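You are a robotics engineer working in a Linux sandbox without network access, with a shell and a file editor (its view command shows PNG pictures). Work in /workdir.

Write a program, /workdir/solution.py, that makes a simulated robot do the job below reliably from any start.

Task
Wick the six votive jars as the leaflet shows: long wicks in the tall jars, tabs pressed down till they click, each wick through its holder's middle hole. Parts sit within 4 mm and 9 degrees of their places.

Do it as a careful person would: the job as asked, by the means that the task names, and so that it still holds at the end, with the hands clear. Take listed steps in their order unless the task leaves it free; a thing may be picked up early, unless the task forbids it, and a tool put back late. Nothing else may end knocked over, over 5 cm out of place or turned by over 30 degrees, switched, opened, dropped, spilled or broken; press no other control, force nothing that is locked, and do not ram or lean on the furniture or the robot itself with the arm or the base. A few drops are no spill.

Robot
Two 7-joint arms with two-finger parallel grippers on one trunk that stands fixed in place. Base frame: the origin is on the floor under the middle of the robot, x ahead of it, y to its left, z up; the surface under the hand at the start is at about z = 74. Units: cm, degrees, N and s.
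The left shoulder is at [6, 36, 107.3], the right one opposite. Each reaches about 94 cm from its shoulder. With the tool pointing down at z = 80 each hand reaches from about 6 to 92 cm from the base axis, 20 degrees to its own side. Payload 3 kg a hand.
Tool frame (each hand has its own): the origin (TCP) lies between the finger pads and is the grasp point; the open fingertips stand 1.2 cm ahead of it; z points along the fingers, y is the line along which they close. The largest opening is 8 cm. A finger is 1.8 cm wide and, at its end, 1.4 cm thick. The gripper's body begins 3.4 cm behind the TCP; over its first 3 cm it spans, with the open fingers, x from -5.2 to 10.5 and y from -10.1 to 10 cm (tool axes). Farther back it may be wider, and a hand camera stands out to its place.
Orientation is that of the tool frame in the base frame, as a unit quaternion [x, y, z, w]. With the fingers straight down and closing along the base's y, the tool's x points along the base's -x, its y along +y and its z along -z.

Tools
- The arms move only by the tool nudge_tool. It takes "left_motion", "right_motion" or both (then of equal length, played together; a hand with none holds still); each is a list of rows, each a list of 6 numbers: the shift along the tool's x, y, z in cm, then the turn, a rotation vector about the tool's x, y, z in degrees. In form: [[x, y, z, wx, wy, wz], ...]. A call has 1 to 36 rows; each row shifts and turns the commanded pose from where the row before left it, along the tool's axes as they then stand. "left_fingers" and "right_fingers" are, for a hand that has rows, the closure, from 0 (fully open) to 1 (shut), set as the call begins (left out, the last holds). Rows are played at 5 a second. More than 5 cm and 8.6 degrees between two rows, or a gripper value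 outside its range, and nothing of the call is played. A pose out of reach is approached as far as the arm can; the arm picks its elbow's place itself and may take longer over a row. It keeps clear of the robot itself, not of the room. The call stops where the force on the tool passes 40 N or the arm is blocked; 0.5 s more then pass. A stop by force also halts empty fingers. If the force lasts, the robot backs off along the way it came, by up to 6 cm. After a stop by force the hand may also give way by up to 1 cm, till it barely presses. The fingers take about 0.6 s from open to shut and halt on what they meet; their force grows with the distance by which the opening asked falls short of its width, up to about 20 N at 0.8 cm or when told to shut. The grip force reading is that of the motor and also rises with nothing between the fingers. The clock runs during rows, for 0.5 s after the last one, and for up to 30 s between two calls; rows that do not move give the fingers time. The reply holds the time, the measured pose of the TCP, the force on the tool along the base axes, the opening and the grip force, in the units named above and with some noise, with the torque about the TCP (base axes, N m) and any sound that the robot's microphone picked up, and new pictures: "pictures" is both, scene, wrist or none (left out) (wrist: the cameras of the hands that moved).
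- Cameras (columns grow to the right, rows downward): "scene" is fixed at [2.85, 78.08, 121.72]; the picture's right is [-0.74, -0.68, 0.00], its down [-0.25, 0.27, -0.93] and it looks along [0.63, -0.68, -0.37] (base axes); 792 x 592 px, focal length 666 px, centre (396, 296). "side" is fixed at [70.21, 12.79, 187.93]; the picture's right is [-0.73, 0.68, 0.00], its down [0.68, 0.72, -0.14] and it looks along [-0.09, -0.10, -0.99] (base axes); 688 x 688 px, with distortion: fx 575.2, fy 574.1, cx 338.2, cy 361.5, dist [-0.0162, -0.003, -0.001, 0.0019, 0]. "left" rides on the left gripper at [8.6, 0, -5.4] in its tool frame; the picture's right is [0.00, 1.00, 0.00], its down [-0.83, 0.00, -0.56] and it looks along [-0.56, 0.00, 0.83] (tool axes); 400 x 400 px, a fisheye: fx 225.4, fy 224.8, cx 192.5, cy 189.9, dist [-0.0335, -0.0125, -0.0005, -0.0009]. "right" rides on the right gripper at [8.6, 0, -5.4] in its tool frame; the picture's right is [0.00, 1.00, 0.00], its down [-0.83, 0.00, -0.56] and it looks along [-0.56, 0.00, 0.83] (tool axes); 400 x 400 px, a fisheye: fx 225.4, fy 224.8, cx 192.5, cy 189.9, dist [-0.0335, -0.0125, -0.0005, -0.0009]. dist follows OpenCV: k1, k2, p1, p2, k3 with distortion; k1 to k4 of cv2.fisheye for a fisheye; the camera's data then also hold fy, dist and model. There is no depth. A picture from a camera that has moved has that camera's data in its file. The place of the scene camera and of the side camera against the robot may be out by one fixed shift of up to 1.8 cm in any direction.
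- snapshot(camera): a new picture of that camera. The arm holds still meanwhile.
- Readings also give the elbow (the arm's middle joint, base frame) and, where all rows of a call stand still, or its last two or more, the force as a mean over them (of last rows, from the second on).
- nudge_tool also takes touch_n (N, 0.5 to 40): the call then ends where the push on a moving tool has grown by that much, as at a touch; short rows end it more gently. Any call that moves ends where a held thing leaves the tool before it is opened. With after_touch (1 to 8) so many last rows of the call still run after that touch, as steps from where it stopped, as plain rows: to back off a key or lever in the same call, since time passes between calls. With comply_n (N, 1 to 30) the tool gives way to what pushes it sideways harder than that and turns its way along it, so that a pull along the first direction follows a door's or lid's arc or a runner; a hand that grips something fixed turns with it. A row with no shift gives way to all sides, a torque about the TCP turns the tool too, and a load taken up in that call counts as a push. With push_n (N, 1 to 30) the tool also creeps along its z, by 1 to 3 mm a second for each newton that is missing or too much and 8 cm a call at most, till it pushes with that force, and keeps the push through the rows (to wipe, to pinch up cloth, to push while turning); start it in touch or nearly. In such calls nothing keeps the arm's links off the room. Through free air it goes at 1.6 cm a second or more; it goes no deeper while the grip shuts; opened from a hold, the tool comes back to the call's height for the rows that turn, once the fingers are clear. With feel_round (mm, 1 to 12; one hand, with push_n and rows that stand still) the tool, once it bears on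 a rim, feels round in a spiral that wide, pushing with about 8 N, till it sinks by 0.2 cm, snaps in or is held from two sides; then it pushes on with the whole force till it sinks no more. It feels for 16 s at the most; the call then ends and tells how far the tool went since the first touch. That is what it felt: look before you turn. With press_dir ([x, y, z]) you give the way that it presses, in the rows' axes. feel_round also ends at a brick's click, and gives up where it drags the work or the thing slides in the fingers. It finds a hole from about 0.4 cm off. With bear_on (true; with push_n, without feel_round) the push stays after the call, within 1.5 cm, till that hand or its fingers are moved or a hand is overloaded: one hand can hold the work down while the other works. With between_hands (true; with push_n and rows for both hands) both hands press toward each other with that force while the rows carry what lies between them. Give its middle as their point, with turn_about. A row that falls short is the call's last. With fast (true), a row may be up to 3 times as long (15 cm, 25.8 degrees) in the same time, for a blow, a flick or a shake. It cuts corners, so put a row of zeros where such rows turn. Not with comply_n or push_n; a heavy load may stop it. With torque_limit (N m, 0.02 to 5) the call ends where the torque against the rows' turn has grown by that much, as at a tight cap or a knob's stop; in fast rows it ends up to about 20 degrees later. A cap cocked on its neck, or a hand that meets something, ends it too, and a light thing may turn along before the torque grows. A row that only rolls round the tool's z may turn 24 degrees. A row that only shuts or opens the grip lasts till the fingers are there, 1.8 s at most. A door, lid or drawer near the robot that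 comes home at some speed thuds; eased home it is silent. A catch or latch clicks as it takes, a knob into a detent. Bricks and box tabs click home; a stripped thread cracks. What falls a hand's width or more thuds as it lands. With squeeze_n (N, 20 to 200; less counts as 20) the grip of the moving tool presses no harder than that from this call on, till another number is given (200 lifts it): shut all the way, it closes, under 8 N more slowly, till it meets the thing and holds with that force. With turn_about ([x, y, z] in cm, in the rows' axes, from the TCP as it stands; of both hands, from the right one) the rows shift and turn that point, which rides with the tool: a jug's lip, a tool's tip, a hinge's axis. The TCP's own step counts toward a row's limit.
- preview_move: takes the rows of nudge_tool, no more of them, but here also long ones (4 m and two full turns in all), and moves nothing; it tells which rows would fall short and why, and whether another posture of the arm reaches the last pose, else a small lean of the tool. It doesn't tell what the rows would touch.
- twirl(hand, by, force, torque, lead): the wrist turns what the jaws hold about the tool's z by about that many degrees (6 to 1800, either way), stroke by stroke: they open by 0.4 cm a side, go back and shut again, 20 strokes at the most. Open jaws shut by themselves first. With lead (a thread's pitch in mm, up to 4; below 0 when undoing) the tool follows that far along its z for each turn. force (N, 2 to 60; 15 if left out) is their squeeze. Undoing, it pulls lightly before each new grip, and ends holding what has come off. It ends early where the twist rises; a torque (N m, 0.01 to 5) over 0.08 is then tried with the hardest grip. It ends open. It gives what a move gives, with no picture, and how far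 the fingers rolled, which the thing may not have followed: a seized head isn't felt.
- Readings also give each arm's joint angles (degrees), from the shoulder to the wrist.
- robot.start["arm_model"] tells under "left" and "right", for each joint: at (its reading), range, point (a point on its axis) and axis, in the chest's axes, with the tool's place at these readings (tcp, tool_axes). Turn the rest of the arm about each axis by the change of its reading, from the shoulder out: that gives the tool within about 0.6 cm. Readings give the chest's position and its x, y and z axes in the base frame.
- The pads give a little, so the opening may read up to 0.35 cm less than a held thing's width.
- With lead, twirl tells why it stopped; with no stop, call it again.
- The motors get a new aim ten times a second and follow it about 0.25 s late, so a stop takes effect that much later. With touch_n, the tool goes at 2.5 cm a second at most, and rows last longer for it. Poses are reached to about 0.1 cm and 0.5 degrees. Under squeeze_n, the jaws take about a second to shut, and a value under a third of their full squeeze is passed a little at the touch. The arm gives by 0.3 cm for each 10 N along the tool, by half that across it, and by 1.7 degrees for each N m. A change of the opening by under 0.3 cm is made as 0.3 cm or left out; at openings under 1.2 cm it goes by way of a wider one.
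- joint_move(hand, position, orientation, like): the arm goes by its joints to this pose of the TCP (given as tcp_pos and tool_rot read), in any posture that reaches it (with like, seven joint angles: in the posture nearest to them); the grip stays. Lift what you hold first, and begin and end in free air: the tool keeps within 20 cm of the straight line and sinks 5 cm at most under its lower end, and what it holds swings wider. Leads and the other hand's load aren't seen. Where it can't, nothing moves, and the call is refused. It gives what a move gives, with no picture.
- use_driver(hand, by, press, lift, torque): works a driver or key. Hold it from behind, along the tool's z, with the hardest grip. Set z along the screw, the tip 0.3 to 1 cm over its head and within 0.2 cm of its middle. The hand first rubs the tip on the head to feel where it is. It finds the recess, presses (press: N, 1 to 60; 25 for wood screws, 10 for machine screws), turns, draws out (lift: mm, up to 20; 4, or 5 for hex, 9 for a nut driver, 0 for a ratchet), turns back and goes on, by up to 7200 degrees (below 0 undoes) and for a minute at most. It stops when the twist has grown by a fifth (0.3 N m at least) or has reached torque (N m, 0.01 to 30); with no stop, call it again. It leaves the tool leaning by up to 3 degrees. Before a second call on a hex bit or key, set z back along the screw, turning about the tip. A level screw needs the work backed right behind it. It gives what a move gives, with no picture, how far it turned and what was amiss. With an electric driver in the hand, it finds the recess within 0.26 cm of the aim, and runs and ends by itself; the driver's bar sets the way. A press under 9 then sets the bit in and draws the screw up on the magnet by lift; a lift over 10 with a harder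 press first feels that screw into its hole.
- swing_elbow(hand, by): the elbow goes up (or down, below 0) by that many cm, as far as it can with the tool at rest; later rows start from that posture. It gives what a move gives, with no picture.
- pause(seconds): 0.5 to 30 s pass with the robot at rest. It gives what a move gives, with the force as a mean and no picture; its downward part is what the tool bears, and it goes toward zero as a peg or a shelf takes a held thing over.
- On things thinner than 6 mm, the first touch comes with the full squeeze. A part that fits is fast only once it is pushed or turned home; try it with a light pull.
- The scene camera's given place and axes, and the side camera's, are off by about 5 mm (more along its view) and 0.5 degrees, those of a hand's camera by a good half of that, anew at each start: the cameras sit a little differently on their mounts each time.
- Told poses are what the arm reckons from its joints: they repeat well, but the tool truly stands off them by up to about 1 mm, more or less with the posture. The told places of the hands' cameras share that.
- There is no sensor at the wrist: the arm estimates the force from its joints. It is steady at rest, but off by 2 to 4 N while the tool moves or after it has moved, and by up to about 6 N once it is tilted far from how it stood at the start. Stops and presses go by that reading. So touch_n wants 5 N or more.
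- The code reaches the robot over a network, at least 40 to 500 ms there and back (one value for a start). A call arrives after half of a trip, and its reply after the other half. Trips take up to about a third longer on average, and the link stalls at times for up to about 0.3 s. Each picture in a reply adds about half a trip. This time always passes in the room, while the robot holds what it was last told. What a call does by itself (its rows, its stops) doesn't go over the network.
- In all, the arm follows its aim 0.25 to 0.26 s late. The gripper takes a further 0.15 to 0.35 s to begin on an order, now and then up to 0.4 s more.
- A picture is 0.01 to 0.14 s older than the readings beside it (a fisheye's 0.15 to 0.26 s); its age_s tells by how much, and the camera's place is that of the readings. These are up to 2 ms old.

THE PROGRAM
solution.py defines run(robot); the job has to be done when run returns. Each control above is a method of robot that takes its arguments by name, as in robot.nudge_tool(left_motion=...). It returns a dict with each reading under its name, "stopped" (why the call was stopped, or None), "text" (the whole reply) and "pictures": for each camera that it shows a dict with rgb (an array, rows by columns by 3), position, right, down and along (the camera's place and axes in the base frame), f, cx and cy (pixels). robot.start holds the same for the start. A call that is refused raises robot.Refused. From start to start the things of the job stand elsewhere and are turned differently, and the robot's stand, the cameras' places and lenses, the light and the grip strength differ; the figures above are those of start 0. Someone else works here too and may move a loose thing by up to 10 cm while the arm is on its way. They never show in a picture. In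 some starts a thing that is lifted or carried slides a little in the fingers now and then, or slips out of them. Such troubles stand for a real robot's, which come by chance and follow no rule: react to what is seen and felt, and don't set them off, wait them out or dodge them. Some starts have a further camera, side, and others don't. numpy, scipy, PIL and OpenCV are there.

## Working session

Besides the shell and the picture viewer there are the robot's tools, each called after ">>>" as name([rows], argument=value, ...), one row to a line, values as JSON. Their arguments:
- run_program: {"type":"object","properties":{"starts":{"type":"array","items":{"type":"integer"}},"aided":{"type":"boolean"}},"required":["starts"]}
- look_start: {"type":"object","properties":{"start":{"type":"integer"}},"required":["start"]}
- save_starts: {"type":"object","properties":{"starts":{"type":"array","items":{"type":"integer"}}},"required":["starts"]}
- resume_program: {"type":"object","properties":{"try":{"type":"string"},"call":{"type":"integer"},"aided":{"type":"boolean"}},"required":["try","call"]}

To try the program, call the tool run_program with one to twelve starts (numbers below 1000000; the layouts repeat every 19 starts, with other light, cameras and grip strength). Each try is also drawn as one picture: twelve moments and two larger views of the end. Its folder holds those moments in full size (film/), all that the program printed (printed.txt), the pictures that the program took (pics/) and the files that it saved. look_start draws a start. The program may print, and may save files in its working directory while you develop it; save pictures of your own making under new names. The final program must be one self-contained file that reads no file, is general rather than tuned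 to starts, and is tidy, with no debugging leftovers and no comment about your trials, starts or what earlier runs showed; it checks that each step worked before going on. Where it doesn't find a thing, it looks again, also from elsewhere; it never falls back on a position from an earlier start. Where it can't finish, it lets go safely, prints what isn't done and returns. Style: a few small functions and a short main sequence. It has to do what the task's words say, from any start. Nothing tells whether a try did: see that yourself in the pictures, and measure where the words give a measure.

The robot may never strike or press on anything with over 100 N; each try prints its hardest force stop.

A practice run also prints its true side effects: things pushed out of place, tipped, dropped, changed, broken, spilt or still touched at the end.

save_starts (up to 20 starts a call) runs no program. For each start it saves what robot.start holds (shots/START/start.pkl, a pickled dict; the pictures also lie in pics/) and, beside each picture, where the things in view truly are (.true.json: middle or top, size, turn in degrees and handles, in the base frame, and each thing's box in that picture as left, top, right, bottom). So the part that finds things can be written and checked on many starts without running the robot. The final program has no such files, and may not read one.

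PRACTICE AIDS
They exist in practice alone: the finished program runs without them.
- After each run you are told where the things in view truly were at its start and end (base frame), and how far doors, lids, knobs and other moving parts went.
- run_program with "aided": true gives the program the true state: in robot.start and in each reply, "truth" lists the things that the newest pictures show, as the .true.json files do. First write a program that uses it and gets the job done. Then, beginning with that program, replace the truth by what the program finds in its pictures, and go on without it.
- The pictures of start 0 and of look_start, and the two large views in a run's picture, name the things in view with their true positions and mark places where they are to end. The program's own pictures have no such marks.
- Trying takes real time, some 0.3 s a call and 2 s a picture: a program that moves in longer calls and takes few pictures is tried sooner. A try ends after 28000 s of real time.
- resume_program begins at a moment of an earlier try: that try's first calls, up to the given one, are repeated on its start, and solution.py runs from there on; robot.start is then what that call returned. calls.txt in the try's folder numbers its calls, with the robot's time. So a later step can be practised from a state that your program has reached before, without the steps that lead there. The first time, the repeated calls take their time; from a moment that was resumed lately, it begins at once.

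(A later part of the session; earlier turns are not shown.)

```bash
cd /workdir; cat dev/p3.py
```

```text
# ---------------------------------------------------------------- looking round

SURVEY = [  # x, y and yaw of the hand for a first round of pictures, and for a second one if that isn't enough
    [(68, 15, 0), (76, 35, -90), (68, 62, -90), (68, 52, 0), (52, 62, 0), (48, 30, 0), (68, -20, 0), (52, -20, 0)],
    [(50, -8, -60), (70, -10, 90), (72, 25, 70), (70, 58, 60), (45, 60, -60), (45, 20, 60)]]


def find_jars(views, scene):
    """The upright jars on the table that most views agree on, at most three of a kind."""
    def support(jar):
        return jar.score + sum(other.score for other in jars if np.linalg.norm(other.pos - jar.pos) < 1.3)

    places = FIELD[scene.top]
    places = places[scene.distance(places + (TABLE + 1) * UP, scene.fixed["table"], *scene.loose) > 2]
    jars = []
    for view, kind in product(views, ("tall jar", "short jar")):
        pos = places[apart(places, view.eye) < 38] + (TABLE + LENGTH[kind]) * UP
        found = scores([view], kind, pos, np.broadcast_to(np.eye(3), (len(pos), 3, 3)), 2)
        jars += [fit([view], Thing(kind, pos[index], np.eye(3)), (0.3, 0.3, 0))
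                 for index in peaks(pos, found, 5, 0.12)[:4]]
    kept = []
    for jar in sorted((jar for jar in jars if jar.score > 0.3), key=support, reverse=True):
        if sum(other.kind == jar.kind for other in kept) < 3 and all(apart(jar.pos, other.pos) > 5 for other in kept):
            kept.append(jar)
    return kept


def find_board(views):
    wood = materials(views, BOARD_TOP)["wood"]
    return find_slab(views, "board", wood, ~wood)


def map_table(scene, views):
    """Finds the board, the strip, the rack, the leaflet and the jars; tells whether all are there."""
    seen, board = materials(views, BOARD_TOP), find_board(views)
    strip = board and find_slab(views, "strip", seen["wood"] & ~covered(board, 1), seen["table"])
    rack = find_slab(views, "rack", 0.5 * seen["grey"] + seen["dark"], seen["table"])
    if not (board and strip and rack):
        return False
    scene.fixed.update(board=board, strip=strip, rack=rack, leaflet=find_leaflet(views))
    scene.top = materials(views, TABLE)["top"]
    scene.loose = find_jars(views, scene)
    return len(scene.loose) == 6


def survey(arms, scene):
    """Looks the table over from high up."""
    views = []
    for places in SURVEY:
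        for x, y, yaw in places:
            views += arms[0 if y > 0 else 1].looks_from([np.array([x, y, 104, yaw, -20])])
        if map_table(scene, views):
            break
    if "board" not in scene.fixed:
        raise Unfinished("the board, the wick strip and the holder rack weren't all found")
    strip, rack = scene.fixed["strip"], scene.fixed["rack"]
    scene.loose += [holder_in_slot(rack, slot) for slot in RACK_SLOTS]
    scene.loose += [Thing("long wick", at_height(hole, STRIP_FLOOR + LENGTH["long wick"]), np.eye(3))
                    for hole in strip.point(STRIP_HOLES)]


def calibrate_camera(arm, rack):
    """Looks at the holders from all round, near and far; gives the views."""
    slot = min(rack.point(RACK_SLOTS[1:5]), key=lambda slot: apart(slot, arm.shoulder))
    views = []
    for turns in ((-90, 0, 90), (45, -45), (70, 20, -20, -70)):
        views += arm.look_at(slot, turns, 0, 16) + arm.look_at(slot, turns[-1:], -25, 26)
        if views and calibrate(views, rack):
            return views
    raise Unfinished(f"the {arm.name} hand's camera doesn't see the holders clearly")


def count_wicks(arm):
    """Looks along the strip, from more sides until all its wicks are made out."""
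    scene, views = arm.scene, []
    for turns, reach in (((-40, 40), 24), ((70, 0, -70), 21), ((20, -20), 28)):
        views += arm.look_at(scene.fixed["strip"].pos + 4 * UP, turns, 0, reach)
        scene.fixed["strip"] = strip = fit(views, scene.fixed["strip"], *CLOSELY)
        wicks = find_wicks(views, strip)
        lacking = [kind for kind in ("long wick", "short wick") for _ in range(3 - sum(w.kind == kind for w in wicks))]
        if not lacking:
            break
    scene.missing += [Thing(kind, strip.pos, np.eye(3)) for kind in lacking]
    return wicks


def take_stock(arms, scene):
    """Sets the hand cameras right, and with them measures the rack, the wicks and the board closely."""
    left, right = arms
    scene.fixed["rack"] = rack = fit(calibrate_camera(right, scene.fixed["rack"]), scene.fixed["rack"], *CLOSELY)
    jars = [part for part in scene.loose if family(part.kind) == "jar"]
    scene.loose = jars + count_wicks(right) + [holder_in_slot(rack, slot) for slot in RACK_SLOTS]
    calibrate_camera(left, rack)
    measure_board(left)
    scene.stations = stations_of(scene.fixed["board"])


def measure_board(arm):
    """Measures the board anew, also if it has been shifted; gives the views."""
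    old = arm.scene.fixed["board"]
    views = arm.look_at(old.pos, (-45, 45), -25, 25)
    board = confirm(views, old) or find_board(views + arm.look_at(old.pos, (0,), -30, 36))
    if board:
        arm.scene.move_board(replace(board, axes=turned(old.yaw + wrap(board.yaw - old.yaw, 180))))
    return views


# ---------------------------------------------------------------- searching for a lost part

def resting_ways(kind):
    """Sets of axes for the ways in which a part may lie flat or propped up."""
    for lean in RESTING_LEANS[family(kind)] + PROPPED_LEANS[family(kind)]:
        yield turned(np.arange(0, 360 if lean % 180 else 180 if kind == "holder" else 1, 12.0), lean)


def sweep(views, scene, kind, perches):
    """The resting poses for a part that all the views, or any one of them, suggest most strongly."""
    guesses = []
    for attitudes in resting_ways(kind):
        pos = np.vstack([perches + resting(kind, np.zeros(3), axes, 0).pos for axes in attitudes])
        axes = np.repeat(attitudes, len(perches), axis=0)
        each = [scores([view], kind, pos, axes, 2) for view in views]
        for found in (np.mean(each, axis=0), *each):
            ranked = (Thing(kind, pos[index], axes[index]) for index in np.argsort(-found)[:400])
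            fresh = (guess for guess in ranked if not any(alike(guess, other) for other in guesses))
            for guess in islice(filter(scene.is_free, fresh), 4):
                guesses.append(guess)
    return guesses


def locate(views, part):
    """A part's pose in all respects, from a guess at it."""
    pivot, spin = centre(part.kind), 0 if is_round(part) else 4
    flat = fit(views, part, (0.3, 0.3, 0), (0, 0, 4 if part.lean > 5 else spin), pivot=pivot)
    free = fit(views, part, (0.4, 0.4, 0.6), (6, 9, spin), part.axes, pivot, (2,) * 6 + (1,) * 3)
    best = max(flat, free, key=lambda guess: guess.score)
    return fit(views, best, (0.15, 0.15, 0.3), (2, 3, spin / 2), best.axes, pivot, (1,) * 6)


def unexplained(views, scene):
    """The views without the holders and wicks that are known, which are easily taken for another."""
    pieces = [part.point(piece) for part in scene.things() if part.kind == "holder" for piece in HOLDER_PIECES]
    pieces += [part.point(lattice((-0.3, 0.3), (-0.3, 0.3), (0, -LENGTH[part.kind])))
               for part in scene.things() if family(part.kind) == "wick"]
    return [view.without(pieces) for view in views]


def look_alikes(part):
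    """The part, and the same tipped or turned over."""
    pivot = centre(part.kind) * is_round(part)
    return [part.swung(pivot, angle * part.axes[:, 1]) for angle in (0, 20, -20, 180, 160, 200)]


def likeliest(views, scene, guesses):
    """The parts that guesses lead to, the best first; a holder on a jar hardly stands out, and gets an allowance."""
    parts = [*filter(scene.is_free, (scene.settled(locate(views, guess)) for guess in guesses))]
    parts = [replace(part, score=part.score + 0.2) if part.kind == "holder" and part.lean < 6
             and part.pos[2] > POCKET_FLOOR + LENGTH["short jar"] - 0.5 else part for part in parts]
    return [parts[index] for index in peaks([*map(middle, parts)], np.array([part.score for part in parts]), 2, 0)]


def examine(arm, guess):
    """Looks closely at what may be a lost part; gives its pose, or None if it isn't one."""
    views = unexplained(arm.look_at(middle(guess), (90, 0, -90), -10, 20), arm.scene)
    parts = likeliest(views, arm.scene, look_alikes(guess)) if views else []
    return parts[0] if parts and parts[0].score > SURELY[family(guess.kind)] else None


def nearest_arm(arms, target):
    return min(arms, key=lambda arm: arm.viewpoint(target, heading(target - arm.shoulder), -20, 28)[0] + arm.parked)


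def search(arms, scene, kind, place):
    """Looks for a part round a place; tells whether it is found."""
    target = at_height(place, BOARD_TOP)
    arm = nearest_arm(arms, target)
    views = unexplained(arm.look_at(target, (0,), -30, 28) + arm.look_at(target, (-60, 60), 0, 28), scene)
    guesses = sweep(views, scene, kind, scene.perches(target, 17)) if views else []
    for guess in likeliest(views, scene, guesses)[:2]:
        part = guess.score > 0.7 * SURELY[family(kind)] and examine(arm, guess)
        if part:
            scene.loose.append(replace(part, stray=True))
            return True
    return False


def search_table(arms, scene, goal):
    start = scene.last_seen.get(goal.kind, goal.pos)
    places = sorted(FIELD[10::45, 10::45][scene.top[10::45, 10::45]], key=lambda place: apart(place, start))
    return any(search(arms, scene, goal.kind, place) for place in places)


# ---------------------------------------------------------------- handling

def pick(grip):
    """Takes a part after a last look at it."""
    arm, scene = grip.arm, grip.arm.scene
    part = confirm([arm.look_from(raised(grip.pose, 5), grip.gap)], grip.part)
    if not part:
        scene.lose(grip.part)
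        arm.miss(grip.pose, f"a {grip.part.kind} isn't where it was")
    scene.swap(grip.part, part)
    if apart(part.pos, grip.part.pos) > 1:
        raise Setback(f"a {part.kind} has moved")
    turn = heading(part.axes @ grip.part.axes[0])
    pose = arm.unwound(grip.pose + np.r_[part.point(grip.spot) - grip.part.point(grip.spot), turn, 0])
    arm.settle(raised(pose, 2.5))
    deeper = 0.3 * any(apart(part.pos, failed.part.pos) < 2 for failed in scene.fumbles)
    if arm.lower(pose[2], 7, deeper) < 0.5:
        arm.set_gap(0)
        if 0.6 * grip.width - 0.03 < arm.gap < grip.width + 0.35:
            scene.loose.remove(part)
            load = arm.into_tool(part.swung(grip.spot, grip.skew * UP))
            arm.load = arm.as_taken = load.shifted(-load.point(grip.spot)[1] * EY)
            arm.grip = replace(grip, width=arm.gap)
            return
        arm.set_gap(grip.gap)
    scene.lose(part)
    scene.fumbles.append(grip)
    raise Setback(f"the fingers didn't get hold of a {part.kind}")


def check_load(arm, view):
    """Measures the held part in the fingers, where it may have slid."""
    arm.load = arm.as_taken
    held, frame = arm.held(), turned(arm.aim[3])
    if held.kind == "holder":
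        seen = fit([view], held, (0, 0.1, 0), frame=frame)
        sure = seen.score > 0.35 and apart(seen.pos, held.pos) < 0.25
    elif family(held.kind) == "jar":
        seen = fit([view], held, (0.3, 0.05, 0.3), (0, 3, 0), frame, arm.grip.spot)
        unmoved = fit([view], held, (0.03, 0.03, 0.03), blurs=(1, 1))
        sure = seen.score > max(unmoved.score + 0.12, CLEARLY["jar"]) and np.linalg.norm(seen.pos - held.pos) < 1
    else:
        foot = Thing("tab", held.point([0, 0, -LENGTH[held.kind]]), held.axes)
        tab = fit([view], foot, (0.1, 0.4, 0), frame=view.axes.T)
        seen = held.shifted(tab.pos - foot.pos)
        sure = tab.score > CLEARLY["tab"] and np.linalg.norm(tab.pos - foot.pos) > 0.2
    if sure:
        arm.load = arm.into_tool(seen)


def release(arm, part):
    """Lets go, rises clear and notes where the part is seen then."""
    scene, arm.load = arm.scene, None
    arm.set_gap(arm.grip.width + HANDLING[family(part.kind)].release)
    scene.loose.append(part)
    seen = confirm([arm.look_from(raised(arm.aim, 5))], part)
    if not seen:
        scene.lose(part)
        raise Setback(f"a {part.kind} isn't where it was let go")
    scene.swap(part, replace(seen, stray=True))


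def set_down(arm, rest, yaw):
    """Puts the held part on a free spot of the table."""
    check_load(arm, arm.look_from(raised(pose_for(arm.load, rest, yaw), 2)))
    pose = pose_for(arm.load, rest, arm.aim[3])
    arm.settle(raised(pose, 1))
    arm.lower(pose[2], 5, 0.5 + HANDLING[family(rest.kind)].drop, 0.3)
    release(arm, rest)


def seat_jar(arm, station, yaw):
    """Lowers the held jar into its pocket, whose sloping edge guides it the last bit."""
    scene = arm.scene
    for _ in range(2):
        view = arm.look_from(raised(pose_for(arm.load, station.goal("jar", scene.fixed["board"]), yaw), 3))
        check_load(arm, view)
        board = confirm([view], scene.fixed["board"])
        if not board:
            raise Setback("the board isn't where it was")
        scene.move_board(board)
        pose = pose_for(arm.load, station.goal("jar", board), arm.aim[3])
        arm.settle(raised(pose, 1.9))
        if arm.lower(pose[2], 6, 0.6) < 1.1:
            return release(arm, station.goal("jar", board))
    raise Setback("a jar didn't go into its pocket")


def press_wick(arm, station, yaw):
    """Presses the held wick's tab into the middle of the jar's floor until it clicks."""
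    board = arm.scene.fixed["board"]
    height = LENGTH[station.kinds["jar"]] + 1
    view = arm.look_from(raised(pose_for(arm.load, station.goal("wick", board), yaw), height))
    check_load(arm, view)
    station.parts["jar"] = confirm([view], station.parts["jar"], 0.1) or station.parts["jar"]
    goal = station.goal("wick", board)
    pose, arm.heard = pose_for(arm.load, goal, arm.aim[3]), ""
    for offset in (0, 0.4, -0.4, 0.8, -0.8):
        arm.settle(moved(pose, offset * level(pose[3]) + 1.2 * UP))
        arm.lower(pose[2], 10, 1, 0.3)
        if "snap" not in arm.heard:
            arm.push_down(22)
        if "snap" in arm.heard:
            arm.load, station.parts["wick"] = None, goal
            arm.set_gap(HANDLING["wick"].release)
            return
        arm.move(raised(arm.aim, 1))
    raise Setback("a wick's tab didn't click")


def thread_holder(arm, station, yaw):
    """Sights the wick and the jar from two sides, and lowers the held holder over the wick onto the rim."""
    board = arm.scene.fixed["board"]
    above = raised(pose_for(arm.load, station.goal("holder", board), yaw), 4.4)
    sides = arm.unwound([moved(above, side * level(yaw + 90)) for side in (3.5, -3.5, 7, -7, 0)])
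    sides = sides[arm.stretch(sides) < max(REACH, arm.stretch(sides)[-1] + 0.1)]
    views = list(islice(arm.looks_from(sides), 2)) or [arm.look_from(above)]
    check_load(arm, views[-1])
    station.parts = {step: confirm(views, part, 0.1, 0.25) or part for step, part in station.parts.items()}
    goal = station.goal("holder", board)
    pose = pose_for(arm.load, goal, arm.aim[3])
    for offset in (0, 0.25, -0.25):
        arm.settle(moved(pose, offset * level(yaw) + 3 * UP))
        if arm.lower(pose[2], 5, step=0.4) < 0.5:
            return release(arm, goal)
        arm.move(raised(arm.aim, 1))
    raise Setback("a holder didn't go over its wick")


FITTING = {"jar": seat_jar, "wick": press_wick, "holder": thread_holder}


# ---------------------------------------------------------------- choosing the next move

def rests(scene, part):
    """Poses on free spots that may bring a part nearer to standing upright within reach, the most useful first."""
    spots, yaws = scene.free_spots(part), (0, 45, 90, 135, 180, 225, 270, 315)
    if is_round(part):
        attitudes = [[np.eye(3)], turned(np.array(yaws), RESTING_LEANS[family(part.kind)][1])]
    else:
        attitudes = [turned(np.array(yaws), lean) for lean in (0, 70, 180)]
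    for some in attitudes[:1 if part.lean < 45 else None]:
        yield from (resting(part.kind, spot, axes, TABLE) for spot in spots for axes in some)


def leads_on(arms, part, rest, goal):
    """Whether a part that is put down at a rest can be brought further from there."""
    scene, upright = arms[0].scene, rest.lean < 5
    further = goal if upright else resting(rest.kind, middle(rest), np.eye(3), TABLE)
    scene.swap(part, rest)
    options = transfers(grips(arms, rest, upright), further)
    scene.swap(rest, part)
    return options and (options[0][0] < EASY or not upright)


def halfway_moves(arms, scene, part, goal):
    skews = HANDLING[family(part.kind)].skews * (part.stray and len(closing_yaws(part)) == 2)
    choices = [grip for skew in (0, *skews) for grip in grips(arms, part, skew=skew)]
    for rest in rests(scene, part) if choices else ():
        for _, grip, pose in transfers(choices, rest)[:1]:
            if rest.lean < part.lean - 6 or leads_on(arms, part, rest, goal):
                yield grip, pose, rest


def direct_moves(arms, parts, goal):
    """(cost, grip, pose) for fitting each part; strays go first, then those that have the shortest way."""
    ranked = sorted(parts, key=lambda part: (not part.stray, apart(part.pos, goal.pos)))
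    for arm, (rank, part) in product(arms, enumerate(ranked)):
        for cost, grip, pose in transfers(grips([arm], part, True), goal)[:1]:
            yield cost + 0.6 * rank - 3 * part.stray, grip, pose


def moves(arms, scene, goal):
    """(grip, tool pose, pose of the part) for the ways to get on: right a fallen part, fit one, or pass one on.

    While a part lies in the way at the goal, no other is brought there.
    """
    parts = sorted((part for part in scene.loose if part.kind == goal.kind), key=lambda part: not part.stray)
    parts = [part for part in parts if part.stray and apart(middle(part), goal.pos) < 6.3] or parts
    standing = [part for part in parts if part.lean < 6]
    for part in parts:
        if part not in standing:
            yield from halfway_moves(arms, scene, part, goal)
    direct = sorted(direct_moves(arms, standing, goal), key=lambda option: option[0])
    yield from ((grip, pose, goal) for cost, grip, pose in direct if cost < EASY)
    for part in standing:
        yield from halfway_moves(arms, scene, part, goal)
    yield from ((grip, pose, goal) for _, grip, pose in direct)


def next_move(arms, scene, goal):
    """The best move that the robot says it can make; None if there is none."""
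    for _ in range(20):
        with suppress(Miss):
            move = next(moves(arms, scene, goal), None)
            if move:
                grip, pose, _ = move
                grip.arm.check_reach(grip.pose, pose)
            return move
    return None


def put_aside(arm):
    """Sets down a part that couldn't be fitted."""
    grip = replace(arm.grip, part=arm.held(), pose=arm.aim)
    for leeway, rest in product((0, 1.5), list(rests(arm.scene, grip.part))):
        for _, _, pose in transfers([grip], rest.shifted(leeway * UP)):
            return set_down(arm, rest, pose[3])
    raise Unfinished(f"there is no room to put down a {grip.part.kind}")


# ---------------------------------------------------------------- the job

def in_place(part, goal):
    turn = 0 if is_round(part) else abs(wrap(part.yaw - goal.yaw, 180))
    return part.kind == goal.kind and np.linalg.norm(part.pos - goal.pos) < 0.6 and max(part.lean, turn) < 6


def note_progress(scene, station, step):
    """Counts a loose jar or holder that is seen in its place as fitted; a wick counts only by its click."""
    goal = station.goal(step, scene.fixed["board"])
    for part in scene.loose:
        if step != "wick" and in_place(part, goal):
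            scene.loose.remove(part)
            station.parts[step] = part
            break
    return step in station.parts


def recover(arms, scene):
    """After a setback: frees the hands, and finds again what is lost."""
    for arm in arms:
        if arm.load:
            put_aside(arm)
            measure_board(arms[0])
    while scene.missing:
        lost = scene.missing.pop()
        if not search(arms, scene, lost.kind, middle(lost)):
            scene.last_seen[lost.kind] = middle(lost)
    for arm in arms:
        arm.untangle()


def advance(arms, scene, station, step):
    """Brings a part to a station, or nearer to it; tells whether there is more to be done for that."""
    recover(arms, scene)
    if note_progress(scene, station, step):
        return False
    goal = station.goal(step, scene.fixed["board"])
    if not any(part.kind == goal.kind for part in scene.loose):
        return search_table(arms, scene, goal)
    move = next_move(arms, scene, goal)
    if move:
        grip, pose, rest = move
        pick(grip)
        if rest is goal:
            FITTING[step](grip.arm, station, pose[3])
        else:
            set_down(grip.arm, rest, pose[3])
    return bool(move)


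def supply(arms, scene, station, step):
    """Fits one part, whatever setbacks there are on the way."""
    for _ in range(12):
        try:
            if not advance(arms, scene, station, step):
                return
        except (Setback, arms[0].robot.Refused) as setback:
            print(f"Trying again: {setback}.")
            scene.setbacks += 1
            if scene.setbacks > MOST_SETBACKS:
                raise Unfinished("too much has gone wrong") from None


def still_there(views, part):
    seen = confirm(views, part, 0.1)
    return seen and in_place(seen, part)


def inspect(arms, scene):
    """Looks the board over, and takes back each holder that isn't seen in its place; tells whether all are."""
    views = measure_board(arms[0])
    for station in scene.stations:
        holder = station.parts.get("holder")
        if holder and not still_there(views, holder):
            closer = nearest_arm(arms, holder.pos).look_at(holder.pos, (-45, 45), -10, 20)
            if closer and not still_there(closer, holder):
                scene.missing.append(station.parts.pop("holder"))
    return not scene.missing


def in_order(scene, step):
    """The stations, tall ones first as on the leaflet, and in each row those farthest from the parts."""
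    source = np.mean([part.pos for part in scene.loose if family(part.kind) == step] or [np.zeros(3)], axis=0)
    return sorted(scene.stations, key=lambda station: (-LENGTH[station.kinds["jar"]],
                                                       -apart(scene.fixed["board"].point(station.pocket), source)))


def fit_all(arms, scene, step):
    """Does one of the leaflet's steps at each station that is ready for it, with a second round for those left."""
    for station in 2 * in_order(scene, step):
        if len(station.parts) == list(FITTING).index(step):
            supply(arms, scene, station, step)


def assemble(arms, scene):
    for step in FITTING:
        fit_all(arms, scene, step)
    if not inspect(arms, scene):
        fit_all(arms, scene, "holder")
        inspect(arms, scene)


def withdraw(arms):
    """Sets down what is still held, and takes the hands away."""
    for arm in sorted(arms, key=lambda arm: arm.parked):
        with suppress(Setback, Unfinished, arm.robot.Refused):
            if arm.load:
                put_aside(arm)
        with suppress(Setback, arm.robot.Refused):
            arm.park()


def report(scene):
    undone = [kind for station in scene.stations for step, kind in station.kinds.items() if step not in station.parts]
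    print("All six jars are wicked." if scene.stations and not undone else f"Not fitted: {undone or 'any part'}")


def run(robot):
    scene = Scene()
    arms = left, right = Arm(robot, "left", scene), Arm(robot, "right", scene)
    left.other, right.other = right, left
    try:
        survey(arms, scene)
        take_stock(arms, scene)
        assemble(arms, scene)
    except (Setback, Unfinished, robot.Refused) as trouble:
        print("Stopped:", trouble)
    withdraw(arms)
    report(scene)
```

```bash
cd /workdir; cat dev/p2.py
```

```text
def confirm(views, thing, shift=0.25, leniency=0.0):
    """The thing where the views show it, near where it was; None if they don't."""
    turn = 0 if is_round(thing) and thing.lean < 5 else 1.5
    seen = fit(views, thing, (shift, shift, 0), (0, 0, turn))
    clear = seen.score > (1 - leniency) * CLEARLY[family(thing.kind)]
    return seen if clear and apart(seen.pos, thing.pos) < 1.5 else None


def find_wicks(views, strip):
    """The wicks in the strip; a long one shows an end where a short one has none."""
    wicks = []
    for hole in strip.point(STRIP_HOLES):
        for kind in ("long wick", "short wick"):
            end = Thing("end of wick", at_height(hole, STRIP_FLOOR + LENGTH[kind]), np.eye(3))
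            seen = fit(views, end, (0.1, 0.1, 0), blurs=(2, 1, 1))
            if seen.score > 0.42 and apart(seen.pos, hole) < 0.6:
                wicks.append(replace(seen, kind=kind))
                break
    return wicks


# ---------------------------------------------------------------- what is known to be where

SOLIDS = {  # half length, half width, radius, half width of the hollow, bottom and top of each piece
    "table": [(300, 300, 0, -1, -50, 0)], "leaflet": [(15.4, 21.4, 0, -1, -14, 0.3)],
    "board": [(15, 10, 0, -1, -2.2, 0)], "strip": [(12.5, 2.2, 0, -1, -2, 0)],
    "rack": [(13.2, 4.8, 0, 3.3, -2, 0), (13.2, 4.8, 0, -1, -2, RACK_FLOOR - RAIL_TOP)],
    "holder": [(4.45, 1.2, 0, -1, -HOLDER_RISE, 0)],
    **{kind: [(0, 0, JAR_RADIUS, 2.6, -LENGTH[kind], 0),
              (0, 0, JAR_RADIUS, -1, -LENGTH[kind], JAR_FLOOR - LENGTH[kind])] for kind in ("tall jar", "short jar")},
    **{kind: [(0, 0, 0.14, -1, -LENGTH[kind], 0), (0, 0, 0.75, -1, -LENGTH[kind], 0.1 - LENGTH[kind])]
       for kind in ("long wick", "short wick")}}
RESTING_LEANS = {"jar": (0, 90), "wick": (0, 94), "holder": (0, 180)}
PROPPED_LEANS = {"jar": (), "wick": (25, 72, 109), "holder": (20, 50)}


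def is_round(thing):
    return family(thing.kind) in ("jar", "wick")


def distance(thing, points):
    """How far points are from a thing; zero within it."""
    x, y, z = np.moveaxis((points - thing.pos) @ thing.axes, -1, 0)
    gaps = []
    for half_x, half_y, outer, inner, bottom, top in SOLIDS[thing.kind]:
        out = np.hypot(np.maximum(abs(x) - half_x, 0), np.maximum(abs(y) - half_y, 0))
        gaps.append(np.hypot(np.maximum(np.maximum(out - outer, inner - (out if outer else abs(y))), 0),
                             np.maximum(np.maximum(z - top, bottom - z), 0)))
    return np.min(gaps, axis=0)


@lru_cache
def hull(kind):
    """Points on the outside of a part, in its own frame."""
    if kind == "holder":
        return np.vstack([HOLDER_RIM[0], HOLDER_RIM[0, ::2] - 0.1 * UP])
    return np.vstack([ring(outer, 12 if outer > 0.2 else 3)[0] + z * UP
                      for _, _, outer, _, bottom, top in SOLIDS[kind] for z in span(bottom, top, 1.4)])


def centre(kind):
    return -UP * LENGTH.get(kind, HOLDER_RISE) / 2


def middle(thing):
    return thing.point(centre(thing.kind))


def resting(kind, place, axes, floor):
    """A part with its middle over a place and its lowest point on a floor."""
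    part = Thing(kind, np.zeros(3), axes)
    return part.shifted(at_height(place - middle(part), floor - part.point(hull(kind))[:, 2].min()))


def long_axis(part):
    return part.axes[:, 2 if is_round(part) else 0]


def alike(part, other):
    """Whether two parts lie in about the same place, with their long axes along the same line."""
    return (np.linalg.norm((middle(part) - middle(other)) * [1, 1, 0.4]) < (0.9 if family(part.kind) == "wick" else 1.5)
            and abs(long_axis(part) @ long_axis(other)) > 0.96)


@dataclass(eq=False)
class Station:
    """A pocket of the board, with the kinds of parts that it takes and those that it has."""
    pocket: np.ndarray
    kinds: dict
    parts: dict = field(default_factory=dict)

    def goal(self, step, board):
        kind = self.kinds[step]
        if step == "jar":
            return Thing(kind, at_height(board.point(self.pocket), POCKET_FLOOR + LENGTH[kind]), np.eye(3))
        jar = self.parts["jar"]
        if step == "wick":
            return Thing(kind, jar.point([0, 0, JAR_FLOOR - LENGTH[jar.kind] + LENGTH[kind]]), np.eye(3))
        return Thing(kind, at_height((jar.pos + self.parts["wick"].pos) / 2, jar.pos[2] + 0.1), turned(board.yaw + 90))


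def stations_of(board):
    """The tall jars take the row that is farther from the robot's left shoulder."""
    far = np.sign(board.axes[:, 1] @ [1, -0.5, 0])
    rows = {far: ("tall jar", "long wick", "holder"), -far: ("short jar", "short wick", "holder")}
    return [Station(pocket, dict(zip(map(family, kinds), kinds)))
            for side, kinds in rows.items() for pocket in POCKETS[POCKETS[:, 1] * side > 0]]


class Scene:
    """Where everything was last seen."""

    def __init__(self):
        self.fixed = {"table": Thing("table", TABLE * UP, np.eye(3))}
        self.loose, self.missing, self.stations, self.fumbles = [], [], [], []
        self.top, self.last_seen, self.setbacks = None, {}, 0

    def things(self):
        return [*self.fixed.values(), *self.loose, *(p for station in self.stations for p in station.parts.values())]

    def distance(self, points, *skip):
        return np.min([distance(thing, points) for thing in self.things() if thing not in skip], axis=0)

    def floors(self, points):
        """The height of the flat surface under each point."""
        over = [distance(self.fixed[kind], points * [1, 1, 0] + (TABLE + 0.1) * UP) == 0 for kind in SLAB]
        return np.select(over, (BOARD_TOP, STRIP_TOP, RACK_FLOOR), TABLE)

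    def perches(self, place, radius):
        """Points on the table, and on or in the things there, on which a part may have come to rest."""
        places = FIELD[self.top & (apart(FIELD, place) < radius)]
        found = [places + np.outer(self.floors(places), UP), FIELD[covered(self.fixed["rack"], 0.6)] + RAIL_TOP * UP,
                 self.fixed["board"].point(POCKETS + (POCKET_FLOOR - BOARD_TOP) * UP),
                 self.fixed["strip"].point(STRIP_HOLES + (STRIP_FLOOR - STRIP_TOP) * UP)]
        for thing in self.things():
            if family(thing.kind) in ("holder", "jar") and thing.lean < 5:
                above = places + thing.pos[2] * UP
                found.append(above[(distance(thing, above) < 0.6) | (apart(above, thing.pos) < JAR_RADIUS)])
            if family(thing.kind) == "jar":
                inside = places + (thing.pos[2] - LENGTH[thing.kind] + JAR_FLOOR) * UP
                found += [inside[apart(inside, thing.pos) < 2], thing.point([[0, 0, 0.1 - HOLDER_RISE]])]
        found = np.vstack(found)
        return found[apart(found, place) < radius]

    def settled(self, part):
        """The part resting squarely on what is under it, if it nearly does."""
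        hinge = unit(np.cross(UP, part.axes[:, 2]) + 1e-9 * EX)
        floors = self.floors(middle(part)), POCKET_FLOOR if is_round(part) else RAIL_TOP
        options = [resting(part.kind, middle(part), part.swung(UP, hinge * (lean - part.lean)).axes, floor)
                   for lean, floor in product(RESTING_LEANS[family(part.kind)], floors) if abs(lean - part.lean) < 7]
        gaps = [abs(middle(rest) - middle(part))[2] for rest in options]
        return replace(options[np.argmin(gaps)], score=part.score) if min(gaps, default=1) < 0.35 else part

    def cuts(self, part, *skip):
        """Whether a part would cut into the board, the strip, the rack or a jar."""
        may_sink = 0.9 if is_round(part) and part.lean < 30 else 0.25
        core = middle(part) + 0.8 * (part.point(hull(part.kind)) - middle(part)) + may_sink * UP
        thin = [thing for thing in self.things() if family(thing.kind) not in (*SLAB, "jar")]
        return np.mean(self.distance(core, *thin, *skip) == 0) > 0.1

    def bears(self, part):
        """Whether something bears a part up on both sides of its middle."""
        points = part.point(hull(part.kind))
        touching = points[self.distance(points, self.fixed["leaflet"]) < 0.7] - middle(part)
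        offsets = touching @ level(heading(long_axis(part)))
        on_edge = part.kind == "holder" and (70 < part.lean < 110 or abs(part.axes[2, 1]) > 0.7)
        return (offsets < 0.5).any() and (offsets > -0.5).any() and not on_edge

    def is_free(self, part):
        """Whether a part could lie there, and is neither one of those known nor the leaflet's edge."""
        known = any(alike(part, other) for other in self.things() if family(other.kind) == family(part.kind))
        on_leaflet = distance(self.fixed["leaflet"], part.point(hull(part.kind))).mean() < 1.2
        return not known and not on_leaflet and self.bears(part) and not self.cuts(part)

    def free_spots(self, part):
        """Roomy places on the table for a part, those near it and near the board first."""
        inland = cv2.distanceTransform(self.top.astype(np.uint8), cv2.DIST_L2, 3)[::4, ::4].ravel() * CELL
        places = FIELD[::4, ::4].reshape(-1, 3) + (TABLE + 1) * UP
        room = np.minimum(self.distance(places, self.fixed["table"], part), inland - 1.5)
        way = apart(places, self.fixed["board"].pos) + apart(places, part.pos)
        return places[peaks(places, np.where(room > 4.5, np.minimum(room, 10) - 0.15 * way, -99), 6, -98)[:30]]

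    def swap(self, old, new):
        self.loose = [new if part is old else part for part in self.loose]

    def lose(self, part):
        self.loose.remove(part)
        self.missing.append(part)

    def move_board(self, board):
        """Notes where the board is now; what stands in it has gone along."""
        old, self.fixed["board"] = self.fixed["board"], board
        turn = board.axes @ old.axes.T
        for station in self.stations:
            station.parts = {step: replace(part, pos=board.pos + turn @ (part.pos - old.pos), axes=turn @ part.axes)
                             for step, part in station.parts.items()}


# ---------------------------------------------------------------- the arms

STILL = [0.0] * 6
REACH, CARRY_MARGIN, EASY, MOST_SETBACKS = 69.8, 2.0, 8.0, 30


def balls(radius, xs, ys, zs):
    points = lattice(xs, ys, zs)
    return np.c_[points, np.full(len(points), radius)]


BODY = np.vstack([balls(1, (-1.3, 0, 1.3), span(-9.2, 9.2, 1.3), [-4.4]),
                  balls(2, (-1.3, 1.3), span(-8.4, 8.4, 2.2), [-7.5]),
                  balls(1.2, [-4.1], span(-3.3, 3.3, 1.4), (-6.2, -8)),
                  balls(1.2, (8.2, 9.5), (-0.4, 0.4), (-6.2, -7.4)), balls(1, (4, 5.5, 7), [0], [-8]),
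                  balls(5, [0], [0], (-12, -15)), balls(6, [0], [0], (-19, -24))])
PAD = lattice(span(-0.9, 0.9, 0.05), [0], span(-0.9, 1.2, 0.05))


def finger_balls(gap):
    tips = balls(0.25, (-0.65, 0, 0.65), gap / 2 + np.array([0.25, 1.15]), (0.95, 0.3, -0.4))
    knuckles = balls(0.8, (-0.3, 0.3), gap / 2 + np.array([1.9]), (-1.9, -2.9))
    return np.vstack([tips, knuckles, tips * [1, -1, 1, 1], knuckles * [1, -1, 1, 1]])


def spread_out(poses, local):
    """Where points of the tool frame are at each pose."""
    return poses[:, None, :3] + local @ np.swapaxes(tool_axes(poses[:, 3], poses[:, 4]), 1, 2)


def raised(pose, height):
    return pose + [0, 0, height, 0, 0]


def moved(pose, shift):
    return pose + np.r_[shift, 0, 0]


class Arm:
    """One arm with its commanded pose, its camera and the part that it holds."""

    def __init__(self, robot, name, scene):
        self.robot, self.name, self.scene = robot, name, scene
        self.side = 1 if name == "left" else -1
        self.shoulder, self.home = np.array([6, 36 * self.side, 107.3]), np.array([38, 62 * self.side, 106, 0, 0.0])
        self.mount, self.load, self.other, self.parked = np.zeros(6), None, None, True
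        self.aim, self.heard, self.grip, self.as_taken, self.misses = np.zeros(5), "", None, None, []
        self.note(robot.start)
        self.sync()

    def note(self, reply):
        self.reply = reply
        self.pos = np.array(reply[f"{self.name}_tcp_pos"], float)
        self.axes = Rotation.from_quat(reply[f"{self.name}_tool_rot"]).as_matrix()
        self.gap, self.squeeze = reply[f"{self.name}_gripper_width"], reply[f"{self.name}_finger_force"]
        self.heard += str(reply.get("heard", ""))

    def sync(self):
        """Takes the measured pose for the commanded one, as the robot does after a stop."""
        yaw = self.aim[3] + wrap(heading(self.axes[:, 1]) - 90 - self.aim[3])
        self.aim = np.r_[self.pos, yaw, np.degrees(np.arctan2(-self.axes[2, 0], -self.axes[2, 2]))]
        self.aim_axes = self.axes

    def into_tool(self, part):
        return replace(part, pos=(part.pos - self.pos) @ self.axes, axes=self.axes.T @ part.axes)

    def held(self):
        return replace(self.load, pos=self.pos + self.axes @ self.load.pos, axes=self.axes @ self.load.axes)

    def rows(self, poses, step, turn):
        """Rows that lead from the commanded pose through the given ones."""
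        rows, last, pos, axes = [], self.aim, self.aim[:3], self.aim_axes
        for pose in poses:
            roll = Rotation.from_matrix(axes @ tool_axes(*last[3:]).T).as_rotvec()
            angle = np.linalg.norm((pose - last)[3:]) + np.degrees(np.linalg.norm(roll))
            count = int(max(np.linalg.norm((pose - last)[:3]) / step, angle / turn)) + 1
            for share in np.arange(1, count + 1) / count:
                goal = last + share * (pose - last)
                goal_axes = Rotation.from_rotvec(roll * (1 - share)).as_matrix() @ tool_axes(*goal[3:])
                twist = Rotation.from_matrix(axes.T @ goal_axes).as_rotvec(degrees=True)
                rows.append(np.r_[(goal[:3] - pos) @ axes, twist].tolist())
                pos, axes = goal[:3], goal_axes
            last = pose
        return rows

    def play(self, rows, gap=None, **options):
        """Plays rows until one is stopped or falls short; tells whether all went through."""
        if gap is not None:
            options[f"{self.name}_fingers"] = float(np.clip(1 - gap / 8, 0, 1))
        for first in range(0, len(rows), 36):
            self.note(self.robot.nudge_tool(**{f"{self.name}_motion": rows[first:first + 36]}, **options))
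            through = not self.reply["stopped"] and "out of reach" not in self.reply["text"]
            if not through or "push_n" in options:
                self.sync()
            if self.load:
                self.check_hold()
            if not through:
                return False
        return True

    def check_hold(self):
        """Notes a part that has left the fingers as missing, and opens them lest they pinch something else."""
        if self.gap < 0.4 * self.grip.width or self.squeeze < 5 or "left the tool" in (self.reply["stopped"] or ""):
            self.scene.missing.append(self.held())
            self.load = None
            self.set_gap(max(self.gap, 1.6))
            raise Setback("a part slipped out of the fingers")

    def move(self, *poses, step=3.0, **options):
        rows = self.rows(poses, step, 7.5)
        self.aim, self.aim_axes = poses[-1], tool_axes(*poses[-1][3:])
        return self.play(rows, **options)

    def miss(self, pose, why):
        """Gives up a pose, and shuns those like it from now on."""
        self.misses.append(pose)
        raise Miss(why)

    def settle(self, pose):
        """Goes to a pose in free air, and makes up for what the arm falls short of it."""
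        if not self.move(pose):
            self.miss(pose, "the arm didn't get there")
        if np.linalg.norm(pose[:3] - self.pos) > 0.07 or np.abs(self.axes - self.aim_axes).max() > 0.007:
            self.sync()
            self.move(pose)

    def lower(self, height, touch, beyond=0.0, step=0.5):
        """Goes straight down to a touch that is due at a height; an early one has to be felt twice.

        Tells how far above that height the tool ends.
        """
        for _ in range(4):
            before = self.pos[2]
            self.move(raised(self.aim, height - beyond - before), step=step, touch_n=touch)
            if self.pos[2] < height + 0.25 or self.pos[2] > before - 0.15:
                break
        return self.pos[2] - height

    def push_down(self, force, **options):
        self.play([STILL] * 6, push_n=force, press_dir=(-UP @ self.axes).tolist(), **options)

    def set_gap(self, gap):
        self.play([STILL] * 4, gap)

    def wrist(self, poses):
        """Where the wrist's last bend is, which lies off the tool's axis toward the shoulder."""
        along = tool_axes(poses[:, 3], poses[:, 4])[:, :, 2]
        back = poses[:, :3] - 20.7 * along - self.shoulder
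        return self.shoulder + back - 8.8 * unit(back - along * (back * along).sum(1, keepdims=True))

    def stretch(self, poses):
        return np.linalg.norm(self.wrist(poses) - self.shoulder, axis=1)

    def twist(self, poses):
        """The yaw, counted from the middle of what the wrist allows."""
        return poses[..., 3] - heading((poses[..., :3] - self.shoulder).T) + 45 * self.side

    def unwound(self, poses):
        poses = np.array(poses, float)
        poses[..., 3] += wrap(self.twist(poses)) - self.twist(poses)
        return poses

    def strain(self, poses):
        """How awkward each pose is; infinite if out of reach."""
        stretch, twist = self.stretch(poses), self.twist(poses)
        misses = sum((abs(poses - miss) < [3, 3, 6, 25, 9]).all(1) for miss in self.misses)
        cost = abs(twist - 45 * self.side) / 90 + np.maximum(stretch - 68, 0) + np.maximum(27 - stretch, 0) / 2
        return np.where((stretch < REACH) & (abs(twist) < 155) & (misses < 2), cost + 2 * misses, np.inf)

    def room(self, poses, shape, skip=None):
        """The least distance, at each pose, between things and a set of balls that ride with the tool."""
        return (self.scene.distance(spread_out(poses, shape[:, :3]), skip) - shape[:, 3]).min(1)

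    def forearm_room(self, poses):
        wrist = self.wrist(poses)[:, None]
        return self.scene.distance(wrist + unit(self.shoulder - wrist) * np.c_[[0, 8, 16]]).min(1) - 6.5

    def check_reach(self, *poses):
        """Asks the robot whether it can go through these poses."""
        def short(count):
            rows = self.rows(poses[:count], 40, 60)
            return "fall short" in self.robot.preview_move(**{f"{self.name}_motion": rows})["text"]

        self.other.park()
        if short(len(poses)):
            self.miss(poses[0] if short(1) else poses[-1], "a pose is out of reach")

    def route(self, goal, gap):
        """Poses that lead to a goal, or to just over it, within reach and low over whatever lies between."""
        count = int(max(apart(self.aim, goal) / 1.5, abs(goal - self.aim)[3:].max() / 4)) + 2
        way = np.linspace(self.aim, goal, count)
        excess = np.maximum(self.stretch(way) - max(REACH, *self.stretch(way[[0, -1]])), 0)
        way[:, :2] += excess[:, None] * unit(self.shoulder[:2] - way[:, :2])
        shape = [BODY, finger_balls(self.gap), finger_balls(gap)]
        if self.load:
            points = self.load.point(hull(self.load.kind))
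            shape.append(np.c_[points, np.zeros(len(points))])
        lowest, way[:, 2] = way[:, 2].copy(), 115
        for _ in range(14):
            room = np.minimum(self.room(way, np.vstack(shape)), self.forearm_room(way))
            way[:, 2] = np.maximum(way[:, 2] - np.maximum(room - CARRY_MARGIN, 0), lowest)
        way[:, 2] = maximum_filter1d(way[:, 2], 5)
        return way

    def travel(self, goal, gap=None):
        """Rises clear, and only then sets the fingers and goes on; the other arm makes way first."""
        self.other.park()
        self.parked = False
        goal = self.unwound(goal)
        way = self.route(goal, self.gap if gap is None else gap)
        rise = way[0, 2] - self.aim[2]
        if not (rise < 0.3 or self.move(way[0], step=2)) or not self.move(*way[::-2][::-1], gap=gap):
            self.miss(goal, "the arm was stopped on its way")

    def park(self):
        if not self.parked:
            self.travel(self.home)
            self.parked = True

    def untangle(self):
        """Goes back to an easy posture if the shoulder has wound itself up or the elbow has locked."""
        swing, _, roll, bend, *_ = self.reply[f"{self.name}_joint angles"]
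        if abs(swing) > 100 or abs(roll) > 55 or bend < 30:
            with suppress(Miss):
                self.park()
            self.note(self.robot.joint_move(hand=self.name, position=self.home[:3].tolist(), orientation=[0, 1, 0, 0],
                                            like=[0, 0, 0, 120, 0, 45, 0]))
            self.sync()

    def look_from(self, pose, gap=None):
        self.travel(pose, gap)
        self.play([STILL] * 2, pictures="wrist")
        return View(self.reply["pictures"][self.name], self.mount, self.gap)

    def viewpoint(self, target, yaw, tilt, reach):
        """(cost, pose) for the pose nearest to the wished one that has the target in the middle of the picture."""
        changes = lattice(range(-60, 61, 20), (-24, -12, 0, 12, 24), (0, 4, 8, 14))
        yaws, tilts, reaches = ([yaw, tilt, reach] + changes).T
        sight = CAMERA_PLACE + reaches[:, None] * CAMERA_AXES[2]
        poses = self.unwound(np.c_[target - np.einsum("nij,nj->ni", tool_axes(yaws, tilts), sight), yaws, tilts])
        room = self.room(poses, np.vstack([BODY, finger_balls(self.gap)]))
        cost = abs(changes) @ [0.03, 0.07, 0.15] + 0.3 * self.strain(poses) + 3 * np.maximum(CARRY_MARGIN - room, 0)
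        return cost.min(), poses[cost.argmin()]

    def looks_from(self, poses):
        """Views from those of the poses that are reached."""
        for pose in poses:
            with suppress(Miss):
                yield self.look_from(pose)

    def look_at(self, target, turns, tilt, reach):
        """Views of a target from several sides, as many as are in reach."""
        options = (self.viewpoint(target, heading(target - self.shoulder) + turn, tilt, reach) for turn in turns)
        return list(self.looks_from(pose for cost, pose in options if cost < np.inf))


# ---------------------------------------------------------------- choosing grips

@dataclass(frozen=True)
class Handling:
    holds: list     # a spot to grip, the width there, the yaw of the grip and its cost; the first is for fitting
    skews: tuple    # how far the fingers may turn a stray part as they close
    bites: tuple    # how far the fingertips may reach below the spot
    plays: tuple    # how much wider the fingers may be while they go over it
    release: float  # how much they open to let go; wider, they could wedge in a jar's mouth and lift it
    drop: float     # how far over its place they do so, which keeps them over the jar's rim


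HANDLING = {
    "jar": Handling([((0, 0, -depth), 5.75, 0, rank / 2) for rank, depth in enumerate((0.8, 2.5, 4.5))],
                    (), (1.2, 0.6), (2.25, 1.0), 1.2, 0),
    "wick": Handling([((0, 0, -depth), 0.16, 0, rank / 2) for rank, depth in enumerate((0.7, 2, 3.5, 5))],
                     (30, -30, 55, -55), (0.7, 0.45, 0.3, 0.2), (2.25, 1.2), 1.5, 0),
    "holder": Handling([((0, 0, -0.1), 1.35, 0, 0), ((2, 0, -0.1), 1.75, 0, 0.7), ((-2, 0, -0.1), 1.75, 0, 0.7),
                        ((3.8, 0, -0.6), 2.3, 0, 1.7), ((-3.8, 0, -0.6), 2.3, 0, 1.7), ((0, 0, 0.18), 7.0, 90, 5)],
                       (25, -25), (0.55, 0.3, 0.15, 0.06), (1.25, 0.5), 0.45, 0.9)}
TILTS = (-70, -60, -52, -45, -38, -30, -20, -10, 0, 10, 20, 30, 38, 45)


@dataclass(frozen=True, eq=False)
class Grip:
    arm: Arm
    part: Thing
    spot: tuple
    width: float
    gap: float
    skew: float
    pose: np.ndarray
    cost: float

    @property
    def load(self):
        """The part in the tool's frame, once the fingers have closed."""
        axes, part = tool_axes(*self.pose[3:]), self.part.swung(self.spot, self.skew * UP)
        return replace(part, pos=(part.pos - self.pose[:3]) @ axes, axes=axes.T @ part.axes)


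def closing_yaws(part):
    """The yaws at which the fingers close squarely on a part."""
    if is_round(part) and not 5 < part.lean < 175:
        return np.arange(0, 360, 15.0)
    return heading(long_axis(part)) + np.array([0, 180.0])


def pitch(axes, yaw):
    """How far a part is pitched about the line on which the fingers close at this yaw."""
    return np.degrees(np.arctan2(-axes[:, 2] @ level(yaw), axes[2, 2]))


@lru_cache
def pad_point(tilt, bite):
    """The middle of the pads at a given height over their lowest corner."""
    height = PAD @ tool_axes(0, tilt)[2]
    return PAD[abs(height - height.min() - bite) < 0.03].mean(0)


def pose_for(load, goal, yaw):
    """The tool pose, at about this yaw, from which a held part is let go at a goal."""
    tilt = wrap(pitch(goal.axes, yaw) - pitch(tool_axes(0, 0) @ load.axes, 0))
    if not is_round(load):
        yaw += wrap(goal.yaw - heading(tool_axes(yaw, tilt) @ load.axes[:, 0]), 180)
    foot, drop = [0, 0, -LENGTH.get(load.kind, 0)], HANDLING[family(load.kind)].drop
    return np.r_[goal.point(foot) - tool_axes(yaw, tilt) @ load.point(foot) + drop * UP, yaw, tilt]


def handling_cost(arm, poses, gap, part):
    """How awkward or tight each pose is for gripping or releasing a part; infinite where it can't be done."""
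    cost = arm.strain(poses) + abs(poses[:, 4]) / 16
    cost[abs(poses[:, 4]) > 80] = np.inf
    valid = np.isfinite(cost)
    poses = poses[valid]
    own = (distance(part, spread_out(poses, BODY[:, :3])) - BODY[:, 3]).min(1)
    body = np.min([arm.room(poses, BODY, part), arm.forearm_room(poses), own + 0.8 * (own > 0.1)], axis=0)
    fingers, beside = (arm.room(raised(poses, height), finger_balls(gap), part) for height in (0, 0.4))
    tight = [4, 12, 30] @ np.maximum([1.5 - body, 0.5 - fingers, 0.45 - beside], 0) ** 2
    cost[valid] += np.where((body > 0.3) & (fingers > 0.02), tight, np.inf)
    return cost


def grips_at(arm, part, hold, skew, bite, play):
    """The grips on one spot of a part; one that has failed there before costs more."""
    spot, width, turn, cost = hold
    place = part.point(spot)
    gap = width / np.cos(np.radians(skew)) + 1.8 * np.tan(np.radians(abs(skew))) + play
    poses = arm.unwound([[*place - tool_axes(yaw, tilt) @ pad_point(tilt, bite), yaw, tilt]
                         for yaw in closing_yaws(part) + turn + skew for tilt in ((0,) if turn else TILTS)])
    costs = handling_cost(arm, poses, gap, part) + cost + 0.3 * arm.parked
    costs += 5 * (1 - bite / HANDLING[family(part.kind)].bites[0]) + abs(skew) / (15 if is_round(part) else 8)
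    for failed in arm.scene.fumbles:
        same_line = abs(wrap(poses[:, 3] - failed.pose[3], 180)) < 12
        costs += 3 * same_line * (apart(place, failed.part.point(failed.spot)) < 1)
    return [Grip(arm, part, spot, width, gap, skew, pose, cost) for pose, cost in zip(poses, costs) if cost < np.inf]


def grips(arms, part, firm=False, skew=0):
    """The ways in which a part can be taken where it lies; firm ones are those for fitting it."""
    found, handling, count = [], HANDLING[family(part.kind)], 1 if firm else None
    for arm, hold in product(arms, handling.holds[:count]):
        spot, _, lengthwise, _ = hold
        if lengthwise and (skew or part.lean > 4) or skew and arm.scene.cuts(part.swung(spot, skew * UP), part):
            continue
        options = (grips_at(arm, part, hold, skew, *way) for way in product(handling.bites[:count], handling.plays))
        found += next(filter(None, options), [])
    return found


def transfers(choices, goal):
    """(cost, grip, pose) for the ways to bring a part to a goal with one of the grips, the best first."""
    def sort(grip):
        return grip.arm.name, grip.spot, round(pitch(grip.load.axes, 0) / 3)

    found = []
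    for _, group in groupby(sorted(choices, key=sort), sort):
        group = sorted(group, key=lambda grip: grip.cost)[:3]
        arm, gap = group[0].arm, group[0].width + HANDLING[family(goal.kind)].release
        poses = arm.unwound([pose_for(group[0].load, goal, yaw) for yaw in closing_yaws(goal)])
        found += [(grip.cost + cost + abs(pose[3] - grip.pose[3]) / 300, grip, pose)
                  for pose, cost in zip(poses, handling_cost(arm, poses, gap, goal)) for grip in group if cost < np.inf]
    return sorted(found, key=lambda option: option[0])
```

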